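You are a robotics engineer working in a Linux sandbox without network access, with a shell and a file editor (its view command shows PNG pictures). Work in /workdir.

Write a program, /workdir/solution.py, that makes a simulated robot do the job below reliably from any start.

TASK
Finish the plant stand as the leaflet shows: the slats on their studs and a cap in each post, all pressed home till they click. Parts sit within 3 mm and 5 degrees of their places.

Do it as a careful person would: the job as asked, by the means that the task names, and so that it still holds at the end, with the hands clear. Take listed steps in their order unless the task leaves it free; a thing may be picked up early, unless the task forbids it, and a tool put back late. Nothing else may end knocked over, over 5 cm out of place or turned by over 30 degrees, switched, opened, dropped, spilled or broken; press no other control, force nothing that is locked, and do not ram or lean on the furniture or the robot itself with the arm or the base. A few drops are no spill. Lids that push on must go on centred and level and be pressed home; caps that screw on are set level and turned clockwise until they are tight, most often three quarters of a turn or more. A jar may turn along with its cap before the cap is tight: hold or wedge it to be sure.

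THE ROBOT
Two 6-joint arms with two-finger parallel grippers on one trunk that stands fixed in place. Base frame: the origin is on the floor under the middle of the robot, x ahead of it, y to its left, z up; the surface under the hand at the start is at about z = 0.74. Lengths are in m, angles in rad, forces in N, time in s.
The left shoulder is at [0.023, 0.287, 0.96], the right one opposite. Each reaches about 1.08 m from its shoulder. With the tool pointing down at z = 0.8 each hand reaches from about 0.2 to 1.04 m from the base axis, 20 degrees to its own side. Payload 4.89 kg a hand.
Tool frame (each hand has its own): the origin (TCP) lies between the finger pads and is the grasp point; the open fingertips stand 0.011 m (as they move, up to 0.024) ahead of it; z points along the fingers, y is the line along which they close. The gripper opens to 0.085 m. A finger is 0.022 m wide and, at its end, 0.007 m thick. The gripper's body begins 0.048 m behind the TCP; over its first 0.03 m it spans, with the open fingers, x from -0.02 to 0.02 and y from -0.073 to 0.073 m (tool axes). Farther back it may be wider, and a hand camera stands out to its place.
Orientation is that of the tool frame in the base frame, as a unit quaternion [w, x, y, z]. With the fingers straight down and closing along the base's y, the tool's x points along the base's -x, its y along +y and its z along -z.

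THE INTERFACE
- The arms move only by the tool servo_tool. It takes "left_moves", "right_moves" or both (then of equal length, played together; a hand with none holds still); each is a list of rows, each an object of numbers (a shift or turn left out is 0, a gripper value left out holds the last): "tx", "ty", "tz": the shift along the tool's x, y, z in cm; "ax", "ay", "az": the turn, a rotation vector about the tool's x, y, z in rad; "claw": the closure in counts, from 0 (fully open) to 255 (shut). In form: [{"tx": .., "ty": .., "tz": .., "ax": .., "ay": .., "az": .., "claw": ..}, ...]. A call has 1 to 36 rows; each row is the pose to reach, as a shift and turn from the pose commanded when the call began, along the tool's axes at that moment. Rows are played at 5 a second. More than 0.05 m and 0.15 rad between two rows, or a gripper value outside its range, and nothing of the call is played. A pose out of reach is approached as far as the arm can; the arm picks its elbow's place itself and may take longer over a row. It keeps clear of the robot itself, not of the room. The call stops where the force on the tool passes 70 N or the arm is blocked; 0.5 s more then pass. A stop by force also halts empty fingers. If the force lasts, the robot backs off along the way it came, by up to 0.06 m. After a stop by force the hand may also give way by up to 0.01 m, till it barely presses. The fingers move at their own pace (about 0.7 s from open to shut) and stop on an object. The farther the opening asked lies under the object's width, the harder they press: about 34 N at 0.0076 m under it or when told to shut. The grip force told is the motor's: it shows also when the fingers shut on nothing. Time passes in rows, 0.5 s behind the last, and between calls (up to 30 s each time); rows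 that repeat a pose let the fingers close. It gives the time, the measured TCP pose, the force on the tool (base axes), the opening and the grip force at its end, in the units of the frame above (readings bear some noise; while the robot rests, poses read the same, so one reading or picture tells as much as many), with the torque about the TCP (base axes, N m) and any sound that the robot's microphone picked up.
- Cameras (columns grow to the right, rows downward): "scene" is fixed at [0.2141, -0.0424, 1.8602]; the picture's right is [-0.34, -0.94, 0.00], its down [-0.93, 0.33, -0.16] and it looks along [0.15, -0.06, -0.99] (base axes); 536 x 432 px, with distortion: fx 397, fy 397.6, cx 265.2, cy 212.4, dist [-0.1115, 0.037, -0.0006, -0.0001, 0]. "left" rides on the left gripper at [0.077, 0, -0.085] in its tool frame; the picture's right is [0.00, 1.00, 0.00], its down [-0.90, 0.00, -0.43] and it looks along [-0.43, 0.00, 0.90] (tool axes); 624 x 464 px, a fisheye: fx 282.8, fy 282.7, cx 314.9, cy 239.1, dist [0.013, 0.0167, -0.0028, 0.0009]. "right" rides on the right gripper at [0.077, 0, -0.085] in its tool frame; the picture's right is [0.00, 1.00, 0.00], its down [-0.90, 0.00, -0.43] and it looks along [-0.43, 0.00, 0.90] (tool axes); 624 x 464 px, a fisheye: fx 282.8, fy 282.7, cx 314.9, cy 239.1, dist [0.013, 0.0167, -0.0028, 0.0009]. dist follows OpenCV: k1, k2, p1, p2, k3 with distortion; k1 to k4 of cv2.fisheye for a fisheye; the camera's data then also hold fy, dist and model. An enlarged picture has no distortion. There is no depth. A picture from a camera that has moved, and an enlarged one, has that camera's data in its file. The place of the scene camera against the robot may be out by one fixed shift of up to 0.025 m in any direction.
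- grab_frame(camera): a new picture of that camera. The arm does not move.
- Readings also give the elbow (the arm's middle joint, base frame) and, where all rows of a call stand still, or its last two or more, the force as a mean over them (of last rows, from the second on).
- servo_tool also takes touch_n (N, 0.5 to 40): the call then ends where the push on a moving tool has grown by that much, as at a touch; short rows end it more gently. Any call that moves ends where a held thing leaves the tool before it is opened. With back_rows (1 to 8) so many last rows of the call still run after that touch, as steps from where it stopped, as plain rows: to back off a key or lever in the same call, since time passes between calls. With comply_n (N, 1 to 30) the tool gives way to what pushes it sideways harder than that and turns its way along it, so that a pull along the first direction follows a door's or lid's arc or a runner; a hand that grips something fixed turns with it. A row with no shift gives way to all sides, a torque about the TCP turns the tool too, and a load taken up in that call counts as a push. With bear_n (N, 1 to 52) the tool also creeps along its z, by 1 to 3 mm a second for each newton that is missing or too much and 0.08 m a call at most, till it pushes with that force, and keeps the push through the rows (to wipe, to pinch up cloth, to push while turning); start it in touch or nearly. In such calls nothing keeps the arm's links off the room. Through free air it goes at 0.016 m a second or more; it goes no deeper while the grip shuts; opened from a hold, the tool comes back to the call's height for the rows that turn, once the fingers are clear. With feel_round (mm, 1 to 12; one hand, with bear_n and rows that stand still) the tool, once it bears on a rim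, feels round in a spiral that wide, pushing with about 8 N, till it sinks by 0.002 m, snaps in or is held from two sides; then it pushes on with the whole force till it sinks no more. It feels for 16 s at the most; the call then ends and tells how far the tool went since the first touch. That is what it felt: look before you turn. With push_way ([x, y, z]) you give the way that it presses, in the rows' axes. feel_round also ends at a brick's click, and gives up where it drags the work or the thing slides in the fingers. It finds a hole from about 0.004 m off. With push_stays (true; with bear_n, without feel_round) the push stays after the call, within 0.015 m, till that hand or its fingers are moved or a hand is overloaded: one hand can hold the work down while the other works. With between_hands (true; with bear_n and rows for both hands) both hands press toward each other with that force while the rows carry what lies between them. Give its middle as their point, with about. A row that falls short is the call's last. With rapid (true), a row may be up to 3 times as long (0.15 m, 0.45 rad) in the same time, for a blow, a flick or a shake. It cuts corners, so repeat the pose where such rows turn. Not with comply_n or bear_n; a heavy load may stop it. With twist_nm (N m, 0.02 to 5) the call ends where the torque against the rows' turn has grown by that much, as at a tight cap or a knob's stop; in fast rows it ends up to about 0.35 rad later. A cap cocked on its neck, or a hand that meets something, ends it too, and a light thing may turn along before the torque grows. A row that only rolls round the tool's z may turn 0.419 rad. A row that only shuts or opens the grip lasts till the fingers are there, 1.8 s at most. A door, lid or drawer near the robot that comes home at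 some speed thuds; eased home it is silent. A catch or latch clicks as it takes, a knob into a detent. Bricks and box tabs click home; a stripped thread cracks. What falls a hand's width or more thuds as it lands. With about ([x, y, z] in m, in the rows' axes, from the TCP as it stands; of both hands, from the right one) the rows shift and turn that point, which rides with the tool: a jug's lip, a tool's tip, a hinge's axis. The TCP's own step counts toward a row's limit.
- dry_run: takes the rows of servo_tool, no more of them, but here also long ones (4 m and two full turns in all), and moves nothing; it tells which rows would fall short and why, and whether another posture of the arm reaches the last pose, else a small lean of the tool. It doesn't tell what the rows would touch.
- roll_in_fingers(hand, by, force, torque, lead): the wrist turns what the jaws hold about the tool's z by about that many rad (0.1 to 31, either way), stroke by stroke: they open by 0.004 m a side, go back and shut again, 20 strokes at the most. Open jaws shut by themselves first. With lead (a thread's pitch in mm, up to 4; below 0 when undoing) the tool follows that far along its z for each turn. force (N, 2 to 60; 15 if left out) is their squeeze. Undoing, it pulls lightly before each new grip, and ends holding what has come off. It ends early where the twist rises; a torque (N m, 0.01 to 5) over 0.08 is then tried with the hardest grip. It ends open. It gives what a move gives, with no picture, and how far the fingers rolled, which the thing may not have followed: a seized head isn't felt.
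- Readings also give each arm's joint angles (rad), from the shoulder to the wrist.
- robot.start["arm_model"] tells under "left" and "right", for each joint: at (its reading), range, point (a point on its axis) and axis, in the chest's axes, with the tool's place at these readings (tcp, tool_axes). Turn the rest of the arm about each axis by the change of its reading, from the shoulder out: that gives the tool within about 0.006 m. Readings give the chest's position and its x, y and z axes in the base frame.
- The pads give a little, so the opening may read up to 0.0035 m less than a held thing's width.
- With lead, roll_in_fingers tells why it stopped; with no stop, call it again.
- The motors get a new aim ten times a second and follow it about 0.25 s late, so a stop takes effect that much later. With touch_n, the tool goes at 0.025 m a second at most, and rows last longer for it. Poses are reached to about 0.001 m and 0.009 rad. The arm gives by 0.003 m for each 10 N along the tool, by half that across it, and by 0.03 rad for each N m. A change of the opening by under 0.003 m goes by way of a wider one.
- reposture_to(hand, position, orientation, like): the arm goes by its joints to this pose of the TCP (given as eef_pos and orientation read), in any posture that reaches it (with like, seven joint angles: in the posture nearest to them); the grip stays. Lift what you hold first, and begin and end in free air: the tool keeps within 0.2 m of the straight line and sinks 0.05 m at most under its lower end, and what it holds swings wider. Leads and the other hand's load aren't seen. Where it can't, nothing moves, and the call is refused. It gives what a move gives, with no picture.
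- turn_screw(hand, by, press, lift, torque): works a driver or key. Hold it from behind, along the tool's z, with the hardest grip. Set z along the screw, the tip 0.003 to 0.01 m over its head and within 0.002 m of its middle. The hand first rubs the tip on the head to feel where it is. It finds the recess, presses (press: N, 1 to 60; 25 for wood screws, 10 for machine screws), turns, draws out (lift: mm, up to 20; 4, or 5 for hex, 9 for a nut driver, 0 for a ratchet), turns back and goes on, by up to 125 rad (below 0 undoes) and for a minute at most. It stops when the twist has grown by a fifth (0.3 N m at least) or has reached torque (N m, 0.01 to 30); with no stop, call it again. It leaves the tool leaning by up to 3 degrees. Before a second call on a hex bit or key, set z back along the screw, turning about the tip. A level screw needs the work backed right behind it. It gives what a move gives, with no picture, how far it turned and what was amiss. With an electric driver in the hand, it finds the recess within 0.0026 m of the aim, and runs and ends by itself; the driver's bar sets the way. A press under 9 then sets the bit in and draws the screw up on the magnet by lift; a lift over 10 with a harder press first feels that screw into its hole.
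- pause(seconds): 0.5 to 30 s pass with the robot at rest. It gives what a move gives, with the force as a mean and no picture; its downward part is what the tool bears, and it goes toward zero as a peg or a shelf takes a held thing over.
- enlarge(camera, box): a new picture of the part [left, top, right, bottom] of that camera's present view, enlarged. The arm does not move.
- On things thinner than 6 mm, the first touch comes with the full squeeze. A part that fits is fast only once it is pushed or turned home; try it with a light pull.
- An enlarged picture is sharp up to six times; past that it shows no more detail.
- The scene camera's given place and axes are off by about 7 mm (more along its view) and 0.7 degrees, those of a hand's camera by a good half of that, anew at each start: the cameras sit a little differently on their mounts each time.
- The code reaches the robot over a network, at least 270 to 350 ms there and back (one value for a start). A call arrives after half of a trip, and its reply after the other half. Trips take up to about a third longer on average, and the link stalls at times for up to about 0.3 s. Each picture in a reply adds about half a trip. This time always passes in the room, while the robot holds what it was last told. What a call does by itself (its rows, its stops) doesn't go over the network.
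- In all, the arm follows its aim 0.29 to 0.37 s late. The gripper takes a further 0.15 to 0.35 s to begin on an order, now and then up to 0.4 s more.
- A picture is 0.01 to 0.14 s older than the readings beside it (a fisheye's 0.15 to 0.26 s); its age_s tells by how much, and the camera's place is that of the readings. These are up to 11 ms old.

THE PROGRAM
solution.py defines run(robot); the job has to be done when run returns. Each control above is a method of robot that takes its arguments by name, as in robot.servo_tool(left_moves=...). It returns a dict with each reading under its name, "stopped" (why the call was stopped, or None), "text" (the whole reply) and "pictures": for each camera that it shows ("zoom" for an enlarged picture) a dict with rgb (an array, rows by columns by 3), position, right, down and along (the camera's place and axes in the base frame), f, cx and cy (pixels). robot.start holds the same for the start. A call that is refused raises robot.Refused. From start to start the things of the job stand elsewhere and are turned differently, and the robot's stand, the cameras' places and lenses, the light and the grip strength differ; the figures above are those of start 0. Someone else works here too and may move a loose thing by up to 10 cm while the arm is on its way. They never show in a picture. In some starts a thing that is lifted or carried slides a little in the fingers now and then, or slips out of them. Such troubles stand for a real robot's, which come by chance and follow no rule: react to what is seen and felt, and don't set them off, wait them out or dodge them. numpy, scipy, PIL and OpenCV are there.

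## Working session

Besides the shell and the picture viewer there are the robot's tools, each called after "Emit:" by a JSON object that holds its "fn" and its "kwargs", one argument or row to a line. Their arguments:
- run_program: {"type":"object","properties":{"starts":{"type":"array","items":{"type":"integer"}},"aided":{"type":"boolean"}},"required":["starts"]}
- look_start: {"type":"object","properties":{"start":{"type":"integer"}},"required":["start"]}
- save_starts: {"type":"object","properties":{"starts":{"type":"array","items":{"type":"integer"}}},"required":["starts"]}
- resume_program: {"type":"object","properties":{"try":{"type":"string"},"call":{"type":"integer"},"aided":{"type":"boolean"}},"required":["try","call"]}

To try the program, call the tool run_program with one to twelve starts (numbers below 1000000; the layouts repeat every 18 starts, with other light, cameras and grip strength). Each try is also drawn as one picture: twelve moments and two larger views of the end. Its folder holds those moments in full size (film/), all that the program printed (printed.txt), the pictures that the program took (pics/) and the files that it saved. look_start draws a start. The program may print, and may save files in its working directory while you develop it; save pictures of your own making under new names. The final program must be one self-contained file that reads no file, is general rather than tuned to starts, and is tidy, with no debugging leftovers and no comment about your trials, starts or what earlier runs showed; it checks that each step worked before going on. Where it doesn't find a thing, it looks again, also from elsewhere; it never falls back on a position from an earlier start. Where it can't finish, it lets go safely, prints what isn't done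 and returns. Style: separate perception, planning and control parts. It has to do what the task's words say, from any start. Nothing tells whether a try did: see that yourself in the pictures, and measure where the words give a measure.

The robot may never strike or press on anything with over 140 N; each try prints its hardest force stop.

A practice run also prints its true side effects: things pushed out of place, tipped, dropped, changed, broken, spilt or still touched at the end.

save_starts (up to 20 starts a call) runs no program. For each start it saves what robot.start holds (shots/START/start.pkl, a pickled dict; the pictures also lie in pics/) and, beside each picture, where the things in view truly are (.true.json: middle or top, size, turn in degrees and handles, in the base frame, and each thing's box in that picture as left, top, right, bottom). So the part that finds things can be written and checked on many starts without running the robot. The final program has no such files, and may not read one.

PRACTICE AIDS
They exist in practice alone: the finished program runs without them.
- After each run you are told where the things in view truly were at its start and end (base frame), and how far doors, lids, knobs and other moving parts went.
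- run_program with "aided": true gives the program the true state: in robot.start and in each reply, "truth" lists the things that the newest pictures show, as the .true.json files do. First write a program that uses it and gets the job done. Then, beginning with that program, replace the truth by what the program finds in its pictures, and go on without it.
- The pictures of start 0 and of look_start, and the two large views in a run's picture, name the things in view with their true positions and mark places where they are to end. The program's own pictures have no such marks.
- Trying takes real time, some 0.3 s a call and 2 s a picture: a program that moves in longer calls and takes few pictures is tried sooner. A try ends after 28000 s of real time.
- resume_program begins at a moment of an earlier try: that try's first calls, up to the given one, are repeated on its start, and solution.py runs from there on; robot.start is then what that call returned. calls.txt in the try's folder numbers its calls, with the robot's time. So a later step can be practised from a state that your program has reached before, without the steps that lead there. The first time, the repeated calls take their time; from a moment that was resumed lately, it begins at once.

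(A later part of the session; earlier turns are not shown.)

View /tmp/a.png

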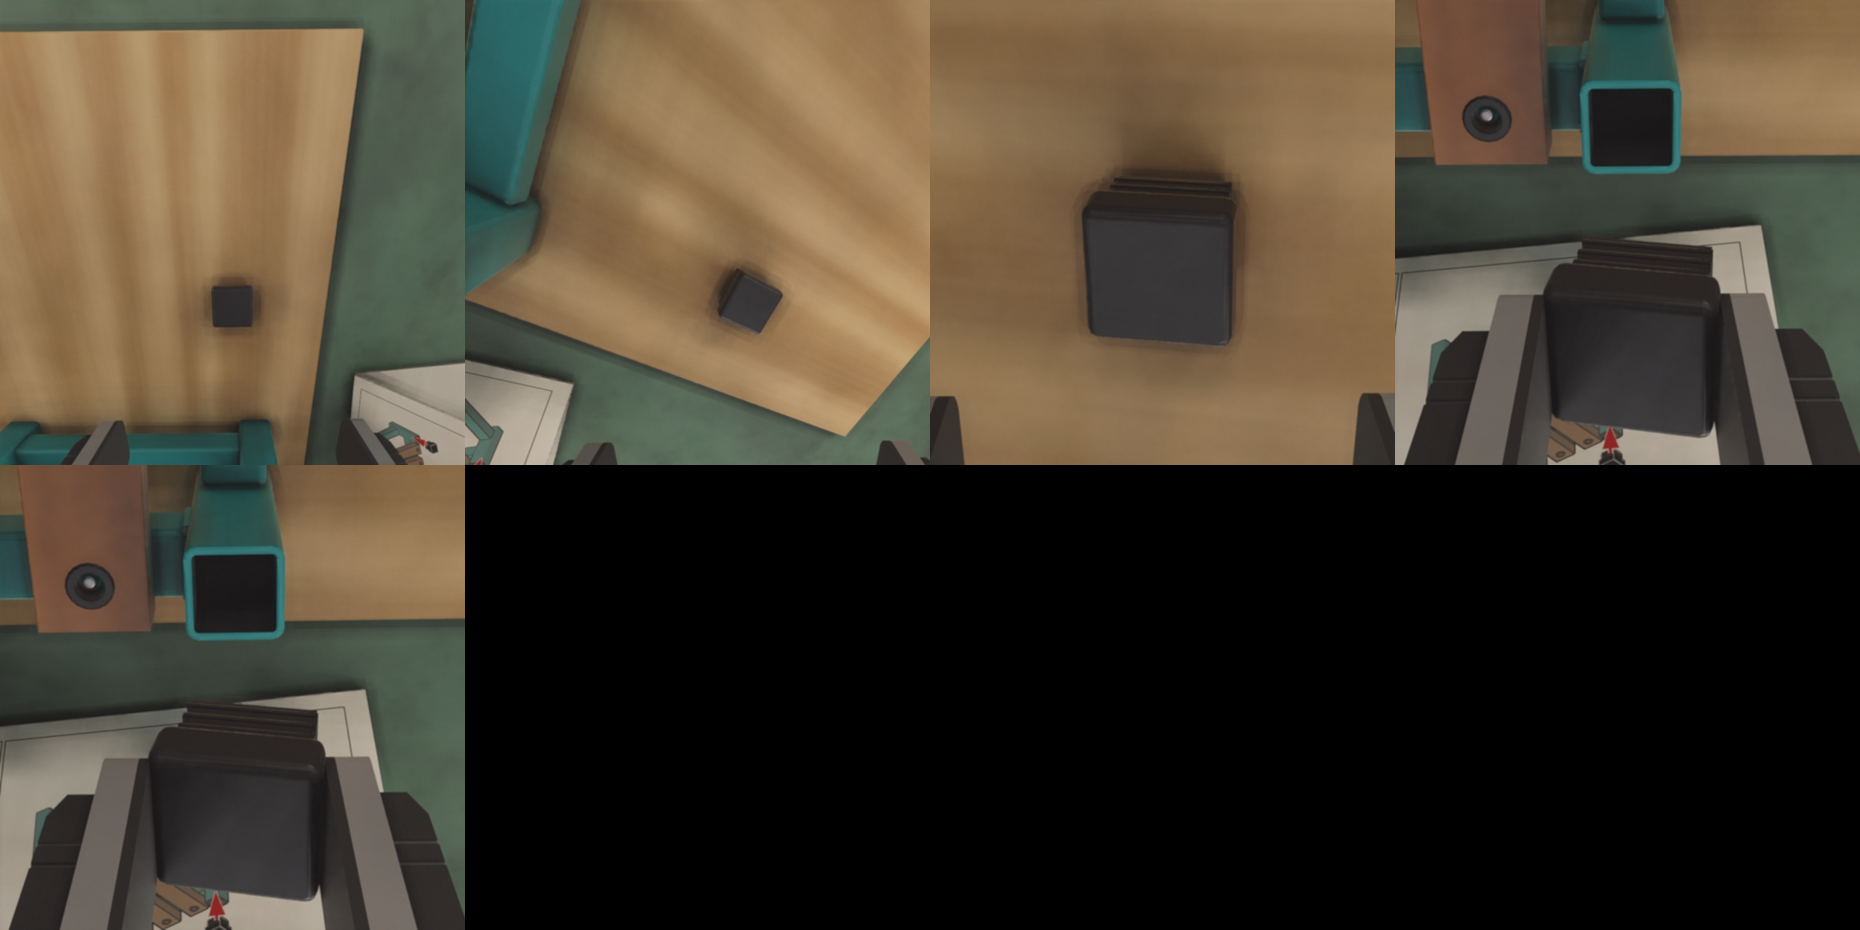

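```bash
cd /workdir; wc -l src/*.py dev/hook.py dev/build.sh; cat dev/build.sh; cat src/p1.py
```

```text
  373 src/p1.py
  626 src/p2.py
  385 src/p3.py
  148 src/p4.py
  392 src/p5.py
   85 dev/hook.py
    4 dev/build.sh
 2013 total
#!/bin/bash
cd /workdir
if [ "$1" = final ]; then cat src/p?.py > solution.py; else cat src/p?.py dev/hook.py $2 | sed "s/^_LIMIT = 9999/_LIMIT = ${1:-800}/" > solution.py; fi
python3 -c "import ast;ast.parse(open('solution.py').read())"; wc -l solution.py
"""Finish the two-step plant stand: three slats on the low step, three on the high step, then six caps.

The file has five parts: shapes (geometry and the measures of the kit), perception (pictures to poses),
planning (reach, clearance, viewpoints, grasps), control (the two hands) and the job that ties them together.
Lengths are in metres and angles in radians; a pose is a 4 x 4 matrix in the base frame.
"""
import contextlib
import functools
import itertools
import math
from dataclasses import dataclass

import cv2
import numpy as np
from scipy import ndimage
from scipy.optimize import least_squares, linear_sum_assignment
from scipy.spatial.transform import Rotation

# =====================================================================================================
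# Shapes
# =====================================================================================================

X, Y, Z = np.eye(3)
CORNER_SIGNS = np.array(list(itertools.product((-1.0, 1.0), repeat=3)))


def make_pose(rotation=None, position=(0.0, 0.0, 0.0)):
    pose = np.eye(4)
    if rotation is not None:
        pose[:3, :3] = rotation
    pose[:3, 3] = position
    return pose


def shift(x=0.0, y=0.0, z=0.0):
    return make_pose(position=(x, y, z))


def turn(axis, angle=1.0):
    return make_pose(cv2.Rodrigues(np.asarray(axis, float) * angle)[0])


def inverse(pose):
    return make_pose(pose[:3, :3].T, -pose[:3, :3].T @ pose[:3, 3])


def transform(pose, points):
    return np.asarray(points, float) @ pose[:3, :3].T + pose[:3, 3]


def unit(vectors):
    return vectors / (np.linalg.norm(vectors, axis=-1, keepdims=True) + 1e-12)


def rotation_vector(rotation):
    return Rotation.from_matrix(rotation).as_rotvec()


def nudged(pose, step):
    """The pose shifted by step[:3] and turned by step[3:], both in its own axes."""
    return pose @ shift(*step[:3]) @ turn(step[3:])


def difference(pose, other):
    """The step that `nudged` needs to take `pose` to `other`."""
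    relative = inverse(pose) @ other
    return np.concatenate([relative[:3, 3], rotation_vector(relative[:3, :3])])


def distance(pose, other):
    return float(np.linalg.norm(pose[:3, 3] - other[:3, 3]))


def angle_between(a, b):
    return math.acos(max(-1.0, min(1.0, float(a @ b))))


def turn_between(pose, other):
    return float(np.linalg.norm(difference(pose, other)[3:]))


def straight(start, goal, longest, widest):
    """Evenly spaced poses after `start` up to `goal`, at most so far and so many radians apart."""
    step = difference(start, goal)
    count = max(1, math.ceil(np.linalg.norm(step[:3]) / longest), math.ceil(np.linalg.norm(step[3:]) / widest))
    return [nudged(start, step * (index + 1) / count) for index in range(count)]


class Boxes:
    """A set of oriented boxes, each with a margin of room that it asks for."""

    def __init__(self, centres=(), halves=(), axes=None, margins=0.0):
        self.centres = np.array(centres, float).reshape(-1, 3)
        self.halves = np.array(halves, float).reshape(-1, 3)
        count = len(self.centres)
        self.axes = np.broadcast_to(np.eye(3) if axes is None else axes, (count, 3, 3))
        self.margins = np.broadcast_to(margins, (count,))

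    @classmethod
    def spanning(cls, limits, margins=0.0):
        """From rows of (x from, x to, y from, y to, z from, z to)."""
        limits = np.array(limits, float).reshape(-1, 3, 2)
        return cls(limits.mean(2), np.ptp(limits, axis=2) / 2, margins=margins)

    @classmethod
    def joined(cls, sets):
        sets = [cls(), *sets]
        return cls(*(np.concatenate([getattr(one, field) for one in sets])
                     for field in ("centres", "halves", "axes", "margins")))

    def __len__(self):
        return len(self.centres)

    def __getitem__(self, index):
        return Boxes(self.centres[index], self.halves[index], self.axes[index], self.margins[index])

    def __add__(self, other):
        return Boxes.joined([self, other])

    def at(self, pose):
        return Boxes(transform(pose, self.centres), self.halves, pose[:3, :3] @ self.axes, self.margins)

    def grown(self, amount):
        return Boxes(self.centres, self.halves + amount, self.axes, self.margins)

    def asking(self, margins):
        return Boxes(self.centres, self.halves, self.axes, margins)

    def corners(self):
        return self.centres[:, None] + (CORNER_SIGNS * self.halves[:, None]) @ self.axes.transpose(0, 2, 1)

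    def crossed_by(self, origin, points, beyond=1.0):
        """For each point: does the ray from the origin meet a box within `beyond` times the way to the point?"""
        start = np.einsum("bi,bij->bj", origin - self.centres, self.axes)[:, None]
        way = (points - origin) @ self.axes
        way = np.where(np.abs(way) < 1e-12, 1e-12, way)
        first, second = (-self.halves[:, None] - start) / way, (self.halves[:, None] - start) / way
        enter, leave = np.minimum(first, second).max(2), np.maximum(first, second).min(2)
        return ((enter < leave) & (leave > 0) & (enter < beyond)).any(0)

    def gap_to(self, other, enough=0.03):
        """The least room between the two sets beyond their margins (separating axes), up to `enough`."""
        offset = other.centres[None] - self.centres[:, None]
        margin = self.margins[:, None] + other.margins[None]
        local = np.abs(np.einsum("abi,bij->abj", offset, other.axes)) - other.halves
        rough = np.linalg.norm(np.maximum(local, 0), axis=2) - np.linalg.norm(self.halves, axis=1)[:, None]
        i, j = np.nonzero(rough - margin < enough)
        if not len(i):
            return enough
        mine, theirs = self.axes[i].transpose(0, 2, 1), other.axes[j].transpose(0, 2, 1)
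        skew = np.cross(mine[:, :, None], theirs[:, None]).reshape(-1, 9, 3)
        normals = np.concatenate([mine, theirs, unit(skew + 1e-7)], axis=1)
        extent = (np.abs(normals @ self.axes[i]) @ self.halves[i][:, :, None]
                  + np.abs(normals @ other.axes[j]) @ other.halves[j][:, :, None])
        gaps = (np.abs(normals @ offset[i, j][:, :, None]) - extent)[:, :, 0].max(1) - margin[i, j]
        return min(enough, float(gaps.min()))


# ----- The kit. The stand's origin is the middle of its foot; x runs along the slats, +y toward the low step.

BENCH_HEIGHT = 0.74
BOARD_THICKNESS = 0.01
HALF_SPAN = 0.095
POST_HALF, OPENING_HALF, BAR_HALF = 0.0125, 0.0105, 0.01
LOW_RAIL_TOP, HIGH_RAIL_TOP, CROSSBAR_TOP = 0.065, 0.125, 0.04
STUD_HEIGHT = 0.012
STUD_PLACES = (0.0375, 0.1325, 0.085)
RING_RADIUS = 0.0065
POST_TOPS = np.array([(side * HALF_SPAN, y, top) for y, top in ((0.17, 0.087), (0.0, 0.147), (-0.17, 0.147))
                      for side in (1, -1)])


def _bars(xs, ys, top, along):
    half = [BAR_HALF] * 3
    half[along] = HALF_SPAN - POST_HALF if along == 0 else 0.085 - POST_HALF
    centres = [(x, y, top - BAR_HALF) for x in xs for y in ys]
    return Boxes(centres, [half] * len(centres))


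POSTS = Boxes(POST_TOPS * (1, 1, 0.5), [(POST_HALF, POST_HALF, top / 2) for top in POST_TOPS[:, 2]])
LOW_RAILS = _bars((-HALF_SPAN, HALF_SPAN), (0.085,), LOW_RAIL_TOP, along=1)
HIGH_RAILS = _bars((-HALF_SPAN, HALF_SPAN), (-0.085,), HIGH_RAIL_TOP, along=1)
CROSSBARS = _bars((0.0,), (-0.17, 0.0, 0.17), CROSSBAR_TOP, along=0)
STAND = Boxes.joined([POSTS, LOW_RAILS, HIGH_RAILS, CROSSBARS])
STUDS = Boxes.spanning([(x - 0.003, x + 0.003, way * y - 0.003, way * y + 0.003, top, top + STUD_HEIGHT)
                        for way, top in ((1, LOW_RAIL_TOP), (-1, HIGH_RAIL_TOP))
                        for y in STUD_PLACES for x in (-HALF_SPAN, HALF_SPAN)])


@dataclass(frozen=True, eq=False)
class Kind:
    """A kind of part. Its origin is where it is gripped; z points up when it is mounted."""
    name: str
    colour: str
    tint: str
    shape: Boxes
    rounding: tuple      # radius of each box's edges
    symmetry: int        # alike after 1/symmetry of a turn about z
    engagement: float    # how far it travels from first entering to home

    @property
    def top(self):
        return self.shape.halves[0, 2]

    def alike(self, pose):
        return [pose @ turn(Z, 2 * math.pi * k / self.symmetry) for k in range(self.symmetry)]


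SLAT = Kind("slat", "wood", "ruddy", Boxes([(0, 0, 0)], [(0.108, 0.015, 0.0075)]), (0.0005,), 2, STUD_HEIGHT)
CAP_LAYERS = ((0.0125, -0.0045, 0.0045), (0.0102, -0.0145, -0.003), (0.0095, -0.0175, -0.0125))
CAP = Kind("cap", "black", "dull", Boxes.spanning([(-half, half, -half, half, low, high) for half, low, high in CAP_LAYERS]),
           (0.002, 0.0012, 0.0012), 4, 0.013)
CAP_LYING = math.radians(77)


@dataclass(eq=False)
class Part:
    kind: Kind
    pose: np.ndarray
    agreement: float = 0.0     # how well the latest pictures bore the pose out
    failures: int = 0

    def boxes(self):
        return self.kind.shape.at(self.pose)


@dataclass(eq=False)
class Seat:
    """Where a part belongs, in the stand's axes."""
    name: str
    kind: Kind
    place: np.ndarray
    post: int = -1
    filled: bool = False
    clicked: bool = False


def leaflet_seats():
    """The twelve seats in the leaflet's order."""
    seats = [Seat(f"{level} slat {number + 1}", SLAT, shift(0, way * y, top + SLAT.top))
             for level, way, top in (("low", 1, LOW_RAIL_TOP), ("high", -1, HIGH_RAIL_TOP))
             for number, y in enumerate(STUD_PLACES)]
    return seats + [Seat(f"cap {post + 1}", CAP, shift(*top) @ shift(z=CAP.top), post)
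                    for post, top in enumerate(POST_TOPS)]


def resting(kind, rotation, x, y, support):
    """The pose of a part that rests with this rotation on a level support."""
    return shift(x, y, support - kind.shape.at(rotation).corners()[..., 2].min()) @ rotation


# ----- The work place, in the axes of the parts board's top.

BOARD = Boxes.spanning([(-0.165, 0.165, -0.41, 0.41, -BOARD_THICKNESS, 0)])
BENCH = Boxes.spanning([(-1, 1, -1.5, 1.5, -0.5, -BOARD_THICKNESS)])
LEAFLET_AND_WALL = Boxes.spanning([(0.17 + 0.025 * k, 1, -1.5, 1.5, -0.1, 0.04 + 0.047 * k) for k in range(6)]
                                  + [(0.42, 1, -1.5, 1.5, -0.1, 1.5)])
CLUTTER_HEIGHT = 0.055
TRUNK = Boxes.spanning([(-0.2, 0.16, -0.58, 0.58, 0.5, 0.8), (-0.11, -0.045, -0.03, 0.03, 0.8, 2)], margins=0.004)


@dataclass
class Surroundings:
    """What can hide a thing from a camera, and what has the thing's colour and so spoils it even from behind."""
    screens: Boxes = Boxes()
    alike: Boxes = Boxes()

    def blocking(self, eye):
        """All of it as screens: what is alike is shrunk toward the eye, where it covers the same rays."""
        alike = self.alike
        return self.screens + Boxes(eye + 0.1 * (alike.centres - eye), 0.1 * alike.halves, alike.axes)


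class Scene:
    """What is known of the stand, its seats and the loose parts."""

    def __init__(self, stand):
        self.stand = self.board = stand
        self.bench_limits = np.array([[-1.0, 1.0], [-1.5, 1.5]])
        self.seats, self.parts = leaflet_seats(), []

    def inside_bench(self, points):
        """How far inside the bench's edges the points are."""
        local = transform(inverse(self.board), points)[..., :2]
        return np.minimum(local - self.bench_limits[:, 0], self.bench_limits[:, 1] - local).min(-1)

    def off_bench(self):
        """Thin slabs, level with the bench, through which one looks past it at the floor."""
        (near, far), (right, left) = self.bench_limits
        spans = ((-2, near, -2, 2), (far, 2, -2, 2), (-2, 2, -2, right), (-2, 2, left, 2))
        return Boxes.spanning([(*span, -BOARD_THICKNESS - 0.001, -BOARD_THICKNESS) for span in spans]).at(self.board)

    def surroundings(self, kind, without=None):
        alike = [part.boxes() for part in self.loose_parts(kind) if part is not without]
        alike += [self.seated(seat) for seat in self.seats if seat.kind is kind and seat.filled]
        if kind is CAP:
            alike.append(self.off_bench())
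        return Surroundings(self.assembly() + self.loose(without), Boxes.joined(alike).grown(0.0015))

    def supports(self):
        return self.board[2, 3], self.board[2, 3] - BOARD_THICKNESS

    def loose_parts(self, kind):
        return [part for part in self.parts if part.kind is kind]

    def empty_seats(self, kind):
        return [seat for seat in self.seats if seat.kind is kind and not seat.filled]

    def open_posts(self):
        return [seat.post for seat in self.empty_seats(CAP)]

    def seated(self, seat):
        return seat.kind.shape.at(self.stand @ seat.place)

    def mounted(self):
        return Boxes.joined([self.seated(seat) for seat in self.seats if seat.filled])

    def assembly(self):
        return (STAND.at(self.stand) + self.mounted()).asking(0.0005)

    def loose(self, without=None):
        return Boxes.joined([part.boxes() for part in self.parts if part is not without]).asking(0.002)

    def obstacles(self, without=None):
        """All that a hand must miss. Past the outermost parts, at both ends of the board, other things may lie."""
        along = transform(inverse(self.board), self.loose().corners())[..., 1]
        low, high = min(-0.5, along.min(initial=0) - 0.1), max(0.5, along.max(initial=0) + 0.1)
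        clutter = Boxes.spanning([(-0.25, 1, near, far, -0.1, CLUTTER_HEIGHT) for near, far in ((-2, low), (high, 2))])
        room = (BOARD.grown((0.003, 0.003, 0)) + BENCH).asking(0.001) + LEAFLET_AND_WALL + clutter
        return Boxes.joined([room.at(self.board), TRUNK, self.assembly(), STUDS.at(self.stand), self.loose(without)])


# ----- The hand, in the tool's axes.

FULL_OPENING = 0.085
PAD_HALF_WIDTH = 0.011
CAMERA_MOUNT = make_pose(np.array([Y, unit(np.array([-0.903, 0, -0.43])), unit(np.array([-0.43, 0, 0.903]))]).T,
                         (0.077, 0, -0.085))
HAND_BODY = Boxes.spanning([(-0.02, 0.02, -0.045, 0.045, -0.1, -0.048),
                            (-0.014, 0.014, -0.072, 0.072, -0.096, -0.064),
                            (-0.04, 0.04, -0.04, 0.04, -0.2, -0.095),
                            (-0.056, -0.028, -0.02, 0.02, -0.122, -0.08)], margins=0.005)
CAMERA_BODY = Boxes.spanning([(0.066, 0.104, -0.018, 0.018, -0.115, -0.077),
                              (0.035, 0.07, -0.008, 0.008, -0.128, -0.098)], margins=0.006)


def fingertip(opening):
    """How far the fingertips stand ahead of the TCP."""
    return math.sqrt(0.0572 ** 2 - (opening / 2 - 0.005) ** 2) - 0.0327


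@functools.lru_cache(maxsize=64)
def fingers(opening):
    """Pad, back, joint and outer link of both fingers."""
    inner, tip = opening / 2, fingertip(opening)
    finger = Boxes.spanning([(-PAD_HALF_WIDTH, PAD_HALF_WIDTH, inner, inner + 0.007, tip - 0.038, tip),
                             (-0.008, 0.008, inner + 0.007, inner + 0.0145, tip - 0.04, tip - 0.0065),
                             (-0.0195, 0.0195, inner - 0.002, inner + 0.03, -0.05, tip - 0.037)], margins=(0, 0, 0.002))
    knuckle, joint = np.array([0, 0.064, -0.07]), np.array([0, inner + 0.029, tip - 0.046])
    along = unit(joint - knuckle)
    finger += Boxes([(knuckle + joint) / 2], [(0.014, 0.008, np.linalg.norm(joint - knuckle) / 2 + 0.007)],
                    np.array([X, np.cross(along, X), along]).T, margins=0.002)
    return finger + finger.at(turn(Z, math.pi))


def hand_shape(*openings):
    return Boxes.joined([HAND_BODY, CAMERA_BODY, *map(fingers, openings)])


def blind_spots(opening):
    """What of the hand stands in its own camera's picture."""
    return fingers(opening).grown(0.0015) + Boxes.spanning([(-0.02, 0.02, -0.085, 0.085, -0.1, -0.052)])
```

```bash
cd /workdir; sed -n 1,520p src/p2.py
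```

```text
# =====================================================================================================
# Perception
# =====================================================================================================


def ramp(values, zero, one):
    return np.clip((values - zero) / (one - zero), 0, 1)


def chroma(rgb):
    """Redness and blueness against green, as logarithms, so that they hardly depend on the light."""
    logs = np.log(rgb + 3.0)
    return logs[..., 0] - logs[..., 1], logs[..., 2] - logs[..., 1]


def colour_cast(picture):
    """The chroma of the gripper's own grey body, which fills the bottom middle of a hand camera's picture."""
    height, width = picture["rgb"].shape[:2]
    body = picture["rgb"][int(0.95 * height):, int(0.44 * width):int(0.56 * width)]
    return tuple(float(np.clip(value, -0.12, 0.12)) for value in chroma(body.reshape(-1, 3).mean(0)))


class View:
    """One picture with its camera; `blind` are the boxes of the robot's hand that hide part of it."""

    def __init__(self, picture, mount_error=np.zeros(6), cast=(0.0, 0.0), blind=Boxes()):
        axes = np.array([picture["right"], picture["down"], picture["along"]], float).T
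        self.reported = make_pose(Rotation.from_matrix(axes).as_matrix(), picture["position"])
        self.pose = nudged(self.reported, mount_error)
        self.rgb, self.cast, self.blind = picture["rgb"], cast, blind
        self.focal = np.array([picture["f"], picture.get("fy", picture["f"])], float)
        self.centre = np.array([picture["cx"], picture["cy"]], float)
        self.model, self.distortion = picture.get("model"), picture.get("dist")
        self._maps = None

    @property
    def origin(self):
        return self.pose[:3, 3]

    def project(self, points):
        """Pixels of points; those outside the lens's field land far outside the picture."""
        local = (np.asarray(points, float) - self.origin) @ self.pose[:3, :3]
        flat = local[..., :2] / np.maximum(local[..., 2:], 1e-6)
        radius = np.linalg.norm(flat, axis=-1, keepdims=True) + 1e-12
        field = 4.0
        if self.model == "fisheye":
            angle, field = np.arctan(radius), math.tan(1.08)
            flat = flat / radius * angle * np.polyval([*self.distortion[::-1], 1], angle ** 2)
        elif self.model == "radial":
            flat, field = flat * np.polyval([*self.distortion[1::-1], 1], radius ** 2), 1.3
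        return np.where(radius < field, self.centre + self.focal * flat, -1000.0)

    def contains(self, pixels, border=1):
        return ((pixels >= border) & (pixels <= np.array(self.rgb.shape[1::-1]) - 1 - border)).all(-1)

    def map(self, name):
        """The smoothed picture, how much each pixel has one of the scene's colours (0 to 1), or a tint.

        Tints (ruddy, dull) rise steadily toward a part's colour, so that its edges show against a like background.
        """
        if self._maps is None:
            rgb = self.rgb.astype(np.float32)
            smooth = cv2.GaussianBlur(rgb, (0, 0), 0.7)
            red, blue = (cv2.GaussianBlur(tint - cast, (0, 0), 1.0) for tint, cast in zip(chroma(rgb), self.cast))
            vivid, hue = np.hypot(red, blue), np.degrees(np.arctan2(-blue, red))
            warm = ramp(vivid, 0.1, 0.18) * ramp(hue, 10, 20) * ramp(vivid, 0.95, 0.8)
            dark = ramp(smooth[..., 1], 170, 130)
            self._maps = {
                "smooth": smooth,
                "teal": ramp(-red, 0.2, 0.4) * ramp(blue - red, 0.15, 0.3) * ramp(blue, 0.25, 0.15),
                "wood": warm * ramp(hue, 59, 51),
                "board": warm * ramp(hue, 53, 59) * ramp(hue, 105, 95),
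                "bench": ramp(vivid, 0.1, 0.16) * ramp(hue, 105, 115) * ramp(hue, 168, 160),
                "black": ramp(np.hypot(red, blue - 0.02), 0.19, 0.09) * dark,
                "ruddy": 2.7 * ramp(red, 0.11, 0.43),
                "dull": 1.7 * ramp(vivid, 0.33, 0.03) * dark,
            }
        return self._maps[name]

    def sample(self, name, pixels):
        pixels = pixels.astype(np.float32)
        return cv2.remap(self.map(name).astype(np.float32, copy=False), pixels[..., 0], pixels[..., 1],
                         cv2.INTER_LINEAR)


class Sheet:
    """A grid on a level plane, onto which pictures are laid and shapes are cast as a camera sees them."""

    def __init__(self, pose, half_x, half_y, cell):
        self.pose, self.cell = pose, cell
        self.half = np.array([round(half_x / cell), round(half_y / cell)])
        self.shape = tuple(2 * self.half[::-1] + 1)

    def point(self, column, row):
        x, y = (np.asarray(column) - self.half[0]) * self.cell, (np.asarray(row) - self.half[1]) * self.cell
        return transform(self.pose, np.stack([x, y, np.zeros_like(x)], -1))

    def shadow(self, origin, boxes):
        """The cells that the boxes cover, seen from the origin."""
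        mask = np.zeros(self.shape, np.uint8)
        local = inverse(self.pose)
        eye = transform(local, origin)
        rays = unit(transform(local, boxes.corners()) - eye)
        cells = (eye[:2] + rays[..., :2] * (eye[2] / np.maximum(-rays[..., 2:], 0.05))) / self.cell + self.half
        for corners in np.round(cells * 8).astype(np.int32):
            cv2.fillConvexPoly(mask, cv2.convexHull(corners), 1, shift=3)
        return mask.astype(np.float32)

    def lay(self, view, names, around=Surroundings()):
        """The view's colour maps on the sheet, followed by the mask of the cells that it sees."""
        pixels = view.project(self.point(*np.meshgrid(np.arange(self.shape[1]), np.arange(self.shape[0]))))
        above = around.screens[around.screens.corners()[..., 2].max(1, initial=0) > self.pose[2, 3] + 0.002]
        seen = view.contains(pixels) * (1 - self.shadow(view.origin, view.blind + above + around.alike))
        return [view.sample(name, pixels) * seen for name in names] + [seen]

    def mosaic(self, views, names, around=Surroundings()):
        """The mean of each colour map over the views that see a cell, followed by their number."""
        *sums, count = np.sum([self.lay(view, names, around) for view in views], axis=0)
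        return [total / np.maximum(count, 1) for total in sums] + [count]


def correlate(image, template):
    return cv2.filter2D(image, -1, template, borderType=cv2.BORDER_CONSTANT)


def peak(scores):
    _, best, _, (column, row) = cv2.minMaxLoc(scores)
    return best, column, row


def footprint(boxes, half, cell):
    """A template of the boxes as seen from straight above."""
    return Sheet(np.eye(4), half, half, cell).shadow(100 * Z, boxes)


def across(origin, points, tangents, outward):
    """Unit steps that cross a contour squarely, as seen from the origin, from its inside to its outside."""
    normals = unit(np.cross(tangents, points - origin))
    return normals * np.where((normals * outward).sum(1) < 0, -1, 1)[:, None]


def find_edges(view, points, normals, colour, span):
    """How far along each normal (within the span) the colour ends, and whether such an edge is there."""
    pixel = np.median(np.linalg.norm(points - view.origin, axis=1)) / view.focal[0]
    step = max(0.5 * pixel, span / 30)
    near, far = max(1, round(pixel / step)), max(3, round(max(3 * pixel, 0.0007) / step))
    count = math.ceil(span / step) + 1
    offsets = np.arange(-count - far, count + far + 1) * step
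    pixels = view.project(points[:, None] + offsets[:, None] * normals[:, None])
    tones, likeness = view.sample("smooth", pixels) ** 0.8, view.sample(colour, pixels)

    def moved(values, by):
        return values[:, far + by:far + by + 2 * count + 1]

    slope = np.linalg.norm(moved(tones, 1) - moved(tones, -1), axis=2)
    contrast = np.mean([moved(likeness, -by) - moved(likeness, by) for by in range(near, far + 1)], axis=0)
    merit = slope * np.clip(contrast, 0, 1) ** 2 / (1 + (offsets[far:-far] / span) ** 2)
    rows, best = np.arange(len(points)), 1 + merit[:, 1:-1].argmax(1)
    for _ in range(2):
        best = np.clip(best + np.argmax([slope[rows, best + by] for by in (-1, 0, 1)], axis=0) - 1, 1, 2 * count - 1)
    before, middle, after = (slope[rows, best + by] for by in (-1, 0, 1))
    fraction = np.clip(0.5 * (before - after) / np.minimum(before - 2 * middle + after, -1e-6), -0.5, 0.5)
    found = (contrast[rows, best] > 0.3) & view.contains(pixels[rows, best + far], border=3)
    return (best - count + fraction) * step, found


# ----- The stand


def search_stand(views, around, half, cell, yaws):
    """The level pose near `around` that best explains the teal in the views, and how well (0 to 1)."""
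    levels = []
    for bars in (LOW_RAILS, HIGH_RAILS, CROSSBARS):
        sheet = Sheet(around @ shift(z=bars.centres[0, 2]), half + 0.2, half + 0.2, cell)
        teal, count = sheet.mosaic(views, ["teal"])
        levels.append((bars, np.where(count > 0, teal, 0.1).astype(np.float32)))
    best = (-1.0, around)
    for yaw in yaws:
        total = 0
        for bars, teal in levels:
            inside, beside = (footprint(bars.grown(by).at(turn(Z, yaw)), 0.22, cell) for by in (-0.002, 0.03))
            total = total + correlate(teal, inside / inside.sum() - 0.5 * beside / beside.sum()) / len(levels)
        score, column, row = peak(total)
        if score / 0.8 > best[0]:
            x, y, _ = sheet.point(column, row)
            best = (score / 0.8, make_pose(around[:3, :3], (x, y, around[2, 3])) @ turn(Z, yaw))
    return best[1], best[0]


def find_stand(views):
    """The stand anywhere within the robot's reach, to about a centimetre."""
    middle = shift(0.65, 0, BENCH_HEIGHT + BOARD_THICKNESS)
    rough, _ = search_stand(views, middle, 0.55, 0.008, np.radians(np.arange(0, 360, 5)))
    return search_stand(views, rough, 0.03, 0.003, np.radians(np.arange(-6, 6.1, 1)))


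@dataclass
class Sighting:
    """Points on a post's opening (stand's axes), each on a plane through the camera (normals in its axes)."""
    view: View
    post: int
    points: np.ndarray
    normals: np.ndarray


def sight_posts(view, stand, posts, hidden_by=Boxes(), stray=0.02):
    """The edges of the open posts that the view shows within `stray` of where they are expected."""
    cell = 0.0005
    hole, mouth, rim = (footprint(Boxes([(0, 0, 0)], [(half, half, 0)]), 0.014, cell)
                        for half in (OPENING_HALF - 0.002, OPENING_HALF - 0.0005, POST_HALF - 0.0005))
    rim = rim - mouth
    sides = np.repeat([X, Y, -X, -Y], 9, axis=0)
    tangents = np.cross(Z, sides)
    outline = OPENING_HALF * (sides + tangents * np.tile(np.linspace(-0.72, 0.72, 9), 4)[:, None])
    sightings = []
    for post in posts:
        top = stand @ shift(*POST_TOPS[post])
        if unit(view.origin - top[:3, 3])[2] < 0.45:
            continue
        others = hidden_by + POSTS[np.arange(len(POSTS)) != post].at(stand)
        sheet = Sheet(top, stray + 0.014, stray + 0.014, cell)
        teal, black, seen = sheet.lay(view, ["teal", "black"], Surroundings(others))
        scores = correlate(2 * black - seen, hole / hole.sum()) + correlate(2 * teal - seen, rim / rim.sum())
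        edge = len(hole) // 2
        score, column, row = peak(scores[edge:-edge, edge:-edge])
        if score < 0.6:
            continue
        points = transform(make_pose(top[:3, :3], sheet.point(column + edge, row + edge)), outline)
        normals = across(view.origin, points, tangents @ top[:3, :3].T, sides @ top[:3, :3].T)
        offsets, found = find_edges(view, points, normals, "black", 0.0015)
        found &= ~(view.blind + others).crossed_by(view.origin, points)
        if (found.reshape(4, -1).sum(1) >= 3).sum() >= 3:
            rays = points + offsets[:, None] * normals - view.origin
            planes = unit(np.cross(tangents @ top[:3, :3].T, rays)) @ view.pose[:3, :3]
            sightings.append(Sighting(view, post, (POST_TOPS[post] + outline)[found], planes[found]))
    return sightings


def misfit(sighting, stand, camera):
    """In millimetres, how far the sighted points lie off their planes."""
    return 1000 * (transform(inverse(camera) @ stand, sighting.points) * sighting.normals).sum(1)


def fit_stand(sightings, stand):
    """The stand slid and turned on its support to fit the sightings, and the typical misfit (mm)."""
    def placed(values):
        return nudged(stand, np.array([values[0], values[1], 0, 0, 0, values[2] * 5]) / 1000)

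    def errors(values):
        return np.concatenate([misfit(one, placed(values), one.view.pose) for one in sightings] + [values * 0.2])

    result = least_squares(errors, np.zeros(3), loss="soft_l1", f_scale=0.2)
    return placed(result.x), float(np.median(np.abs(result.fun[:-3])))


def calibrate(sightings, stand):
    """Solve together for the stand's pose and the camera's error on its mount; also gives the typical misfit (mm)."""
    scale = np.array([0.02, 0.02, 0.001, 0.05] + [0.004] * 3 + [0.007] * 3)

    def unpack(values):
        values = values * scale
        return nudged(stand, np.array([*values[:3], 0, 0, values[3]])), values[4:]

    def errors(values):
        pose, mount = unpack(values)
        return np.concatenate([misfit(one, pose, nudged(one.view.reported, mount)) for one in sightings] + [0.3 * values])

    result = least_squares(errors, np.zeros(len(scale)), loss="soft_l1", f_scale=0.3)
    return *unpack(result.x), float(np.median(np.abs(result.fun[:-len(scale)])))


def relocate_stand(scene, views, hidden_by=Boxes()):
    """Correct the stand's pose by the open posts in the views; tells how many of them were seen."""
    sightings = [sighting for view in views for sighting in
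                 sight_posts(view, scene.stand, scene.open_posts(), hidden_by + scene.mounted(), stray=0.012)]
    if not sightings:
        return 0
    stand, typical = fit_stand(sightings, scene.stand)
    if typical > 0.4:
        return 0
    scene.stand = stand
    return len({sighting.post for sighting in sightings})


def find_board(views, stand):
    """The pose of the parts board that the stand is on."""
    sheet = Sheet(stand, 0.36, 0.6, 0.003)
    board, wood, bench, _ = sheet.mosaic(views, ["board", "wood", "bench"], Surroundings(STAND.at(stand)))
    evidence = (board + 0.1 * wood - bench).astype(np.float32)
    stencil = Sheet(np.eye(4), 0.25, 0.45, sheet.cell)
    (_, column, row), yaw = max((peak(correlate(evidence, stencil.shadow(100 * Z, BOARD.at(turn(Z, yaw))))), yaw)
                                for yaw in np.radians(np.arange(-10, 10.1, 0.5)))
    return make_pose(stand[:3, :3], sheet.point(column, row)) @ turn(Z, yaw)


def find_bench_limits(views, board):
    """From where to where the bench reaches along the board's x and y. It is taken to go on where no end is seen."""
    sheet = Sheet(board @ shift(z=-BOARD_THICKNESS), 0.3, 0.6, 0.002)
    black, _ = sheet.mosaic(views, ["black"])
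    limits = []
    for axis, half in enumerate(BOARD.halves[0, :2]):
        middle, band = sheet.half[1 - axis], round(BOARD.halves[0, 1 - axis] / sheet.cell)
        floor = np.median(np.moveaxis(black, axis, 0)[middle - band:middle + band], axis=0)
        places = (np.arange(len(floor)) - sheet.half[axis]) * sheet.cell
        limits.append([way * (way * places[(way * places > half) & (floor > 0.3)]).min(initial=1.0) for way in (-1, 1)])
    return np.array(limits)


# ----- The loose parts


def outline(kind, pose, origin):
    """Points and outward normals of the part's silhouette, seen from the origin."""
    points, normals = [], []
    eye = transform(inverse(pose), origin)
    for index, (centre, half, radius) in enumerate(zip(kind.shape.centres, kind.shape.halves, kind.rounding)):
        core, own, steps = half - radius, [], []
        for along, first, second in ((0, 1, 2), (1, 2, 0), (2, 0, 1)):
            for a, b in itertools.product((-1, 1), repeat=2):
                if (a * (eye - centre)[first] > core[first]) == (b * (eye - centre)[second] > core[second]):
                    continue
                count = int(np.clip(core[along] / 0.0007, 4, 30))
                edge = np.zeros((count, 3))
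                edge[:, along] = np.linspace(-0.95, 0.95, count) * core[along]
                edge[:, first], edge[:, second] = a * core[first], b * core[second]
                step = across(eye, centre + edge, np.eye(3)[along], a * np.eye(3)[first] + b * np.eye(3)[second])
                own.append(centre + edge + radius * step)
                steps.append(step)
        own, steps = np.concatenate(own), np.concatenate(steps)
        free = ~kind.shape[np.arange(len(kind.shape)) != index].crossed_by(eye, own + 0.0002 * steps, beyond=9)
        points.append(own[free])
        normals.append(steps[free])
    return transform(pose, np.concatenate(points)), np.concatenate(normals) @ pose[:3, :3].T


def rings(pose, origin):
    """Points and outward normals of the two black rings on a slat's top, seen from the origin."""
    angles = np.tile(np.linspace(0, 2 * math.pi, 24, endpoint=False), 2)
    spokes = np.stack([np.cos(angles), np.sin(angles), 0 * angles], 1)
    points = transform(pose, RING_RADIUS * spokes + np.repeat([X, -X], 24, axis=0) * HALF_SPAN + SLAT.top * Z)
    spokes = spokes @ pose[:3, :3].T
    facing = unit(origin - points) @ pose[:3, 2] > 0.25
    return points[facing], across(origin, points, np.cross(pose[:3, 2], spokes), spokes)[facing]


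def visible_edges(kind, pose, view, around, span):
    """For each contour of the part that the view should show: (is it a ring, points, normals, offsets, found)."""
    contours = [(False, around.blocking(view.origin), *outline(kind, pose, view.origin))]
    if kind is SLAT:
        points, normals = rings(pose, view.origin)
        contours.append((True, around.screens, points, -normals))
    for is_ring, screens, points, normals in contours:
        clear = view.contains(view.project(points), border=4) & ~(view.blind + screens).crossed_by(view.origin, points)
        if clear.sum() >= 3:
            points, normals = points[clear], normals[clear]
            yield is_ring, points, normals, *find_edges(view, points, normals, kind.tint, span)


PLAUSIBLE, CONVINCING = 0.5, 0.7
FEWEST_EDGES = 30


@dataclass
class Fit:
    pose: np.ndarray
    agreement: float = 0.0     # share of the expected edges that are where the pose puts them
    ring_agreement: float = 0.0
    edges: int = 0


def best_fit(fits):
    return max(fits, key=lambda fit: fit.agreement + 0.2 * fit.ring_agreement, default=Fit(np.eye(4)))


def fit_part(kind, pose, views, spread, around=Surroundings(), spans=(0.005, 0.003, 0.002, 0.0012, 0.0012), axes=None):
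    """Refine a part's pose on its edges in the views.

    `spread` is how far the pose may be off: three shifts and three turns along `axes` (the part's own by default).
    """
    start = pose
    axes = pose[:3, :3] if axes is None else axes
    for span in spans:
        matches = [match[1:] for view in views for match in visible_edges(kind, pose, view, around, span)]
        if not matches:
            return Fit(pose)
        points, normals, offsets, found = (np.concatenate(field) for field in zip(*matches))
        rows = np.hstack([normals @ axes, np.cross(points - pose[:3, 3], normals) @ axes])[found]
        drift = np.concatenate([(pose - start)[:3, 3] @ axes, rotation_vector(pose[:3, :3] @ start[:3, :3].T) @ axes])
        prior, step = (0.0005 / np.asarray(spread)) ** 2, np.zeros(6)
        for tolerance in (span, span / 2, span / 4, span / 4):
            weights = 1 / (1 + ((offsets[found] - rows @ step) / tolerance) ** 2) ** 2
            step = np.linalg.solve((rows.T * weights) @ rows + np.diag(prior),
                                   (rows.T * weights) @ offsets[found] - prior * drift)
        pose = make_pose(turn(axes @ step[3:])[:3, :3] @ pose[:3, :3], pose[:3, 3] + axes @ step[:3])
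    return judge_part(kind, pose, views, around)


def judge_part(kind, pose, views, around=Surroundings(), tolerance=0.0006):
    hits, ring_hits = [], []
    for view in views:
        pixel = np.linalg.norm(view.origin - pose[:3, 3]) / view.focal[0]
        for is_ring, _, _, offsets, found in visible_edges(kind, pose, view, around, 2 * tolerance + pixel):
            (ring_hits if is_ring else hits).extend(found & (np.abs(offsets) < tolerance + pixel / 2))
    hits += ring_hits
    return Fit(pose, sum(hits) / max(len(hits), 2 * FEWEST_EDGES), sum(ring_hits) / max(len(ring_hits), 8), len(hits))


def contrast_template(shape, rim):
    """Scores 1 where a colour fills the shape and stays off a rim that many cells wide."""
    around = cv2.dilate(shape, cv2.getStructuringElement(cv2.MORPH_ELLIPSE, (2 * rim + 1,) * 2)) - shape
    return shape / shape.sum(), around / around.sum()


def spot_slats(sheet, wood, seen, threshold=0.45):
    """Slats in a mosaic, best first, as (score, level pose)."""
    yaws = np.radians(np.arange(0, 180, 3))
    evidence = np.where(seen > 0, wood, 0.35).astype(np.float32)
    shapes = [footprint(SLAT.shape.at(turn(Z, yaw)), 0.125, sheet.cell) for yaw in yaws]
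    scores = np.array([correlate(evidence, inside - 0.35 * around)
                       for inside, around in (contrast_template(shape, 4) for shape in shapes)])
    found = []
    while len(found) < 9:
        index, row, column = np.unravel_index(scores.argmax(), scores.shape)
        if scores[index, row, column] < threshold:
            break
        pose = make_pose(sheet.pose[:3, :3], sheet.point(column, row)) @ turn(Z, yaws[index])
        found.append((float(scores[index, row, column]), pose))
        taken = sheet.shadow(pose[:3, 3] + 100 * Z, SLAT.shape.at(pose))
        for score, shape in zip(scores, shapes):
            score[correlate(taken, shape / shape.sum()) > 0.2] = 0
    return found


def spot_caps(sheet, black, seen, threshold=0.4):
    """Black lumps of a cap's size in a mosaic, best first, as (score, pose without a turn)."""
    reach = np.hypot(*np.mgrid[-15:16, -15:16]) * sheet.cell
    inside, beside = (mask.astype(np.float32) / mask.sum() for mask in (reach < 0.011, abs(reach - 0.025) < 0.004))
    scores = correlate(np.where(seen > 0, black, 0.2).astype(np.float32), inside - 0.9 * beside)
    found = []
    while len(found) < 12:
        score, column, row = peak(scores)
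        if score < threshold:
            break
        found.append((score, shift(*sheet.point(column, row))))
        cv2.circle(scores, (column, row), round(0.022 / sheet.cell), 0, -1)
    return found


@functools.cache
def cap_rotations(askew):
    """The rotations in which a cap rests on a level support (upright, upside down, on its side), or all of them."""
    if not askew:
        return [turn(Z, math.radians(yaw)) @ turn(Y, roll)
                for roll, whole in ((0, 90), (math.pi, 90), (CAP_LYING, 360)) for yaw in range(0, whole, 10)]
    return [turn(Z, 2.4 * index) @ turn(Y, math.acos(height)) @ turn(Z, spin)
            for index, height in enumerate(np.linspace(-0.99, 0.99, 70)) for spin in np.radians((0, 22, 45, 68))]


def search_cap(views, near, supports, around, rotations, stray=0.015):
    """Poses of a cap within `stray` of a point, best first, by its silhouette in the views."""
    cell, guesses = 0.001, []
    for support in supports:
        middle = shift(near[0], near[1], support + 0.013)
        sheet, stencil = Sheet(middle, stray + 0.036, stray + 0.036, cell), Sheet(middle, 0.036, 0.036, cell)
        layers = [sheet.lay(view, ["black"], around) for view in views]
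        for rotation in rotations:
            pose = resting(CAP, rotation, *(near + 0.0065 * rotation[:3, 2])[:2], support)
            scores = 0
            for view, (black, seen) in zip(views, layers):
                inside, beside = contrast_template(stencil.shadow(view.origin, CAP.shape.grown(-0.0004).at(pose)), 3)
                scores = scores + cv2.matchTemplate((black + 0.4 * (1 - seen)).astype(np.float32),
                                                    inside - 0.5 * beside, cv2.TM_CCORR) / len(views)
            away = np.hypot(*(np.indices(scores.shape) - len(scores) // 2)) * cell
            score, column, row = peak(scores - 2 * np.maximum(away - 0.008, 0).astype(np.float32))
            guesses.append((score, shift(*(np.array([column, row]) - len(scores) // 2) * cell) @ pose))
    return sorted(guesses, key=lambda guess: -guess[0])


def fit_cap(pose, views, around, askew):
    spread = [0.004, 0.004, 0.004, 0.3, 0.3, 0.3] if askew else [0.004, 0.004, 0.0002, 0.002, 0.002, 0.2]
    return fit_part(CAP, pose, views, spread, around, (0.003, 0.002, 0.002, 0.0012, 0.0012), axes=np.eye(3))


def measure_cap(views, near, supports, around, askew=False):
    """The best fit of a cap near a point, with its lowest point at one of the supports' heights."""
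    guesses = search_cap(views, near, supports, around, cap_rotations(askew))
    tried = []
    for score, pose in guesses:
        if score < max(0.3, guesses[0][0] - 0.15) or len(tried) == (16 if askew else 8):
            break
        if all(turn_between(pose, alike) > 0.45 for other in tried for alike in CAP.alike(other)):
            tried.append(pose)
    return best_fit([fit_cap(pose, views, around, askew) for pose in tried])


def measure_slat(views, near, around):
    """The best fit of a slat that lies about like `near`, on whichever face."""
    def fitted(pose):
        return fit_part(SLAT, pose, views, [0.01, 0.01, 0.01, 0.2, 0.05, 0.05], around,
                        (0.008, 0.005, 0.003, 0.002, 0.0012, 0.0012))

    fits = []
    for roll in np.radians((0, 25, -25, 90, 55, -55)):
        fit = fitted(near @ turn(X, roll))
        if fit.ring_agreement < 0.3:
            fit = best_fit([fit, fitted(fit.pose @ turn(X, math.pi))])
        fits.append(fit)
        if fit.agreement > 0.85 and fit.ring_agreement > 0.7:
            break
    return best_fit(fits)


def closest_views(views, point, screens=Boxes()):
    """The four views that show a point best."""
    def grain(view):
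        hidden = (view.blind + screens).crossed_by(view.origin, point[None])[0]
        return (1 + 3 * hidden) * np.linalg.norm(view.origin - point) / view.focal[0]

    return sorted((view for view in views if view.contains(view.project(point), border=8)), key=grain)[:4]
```

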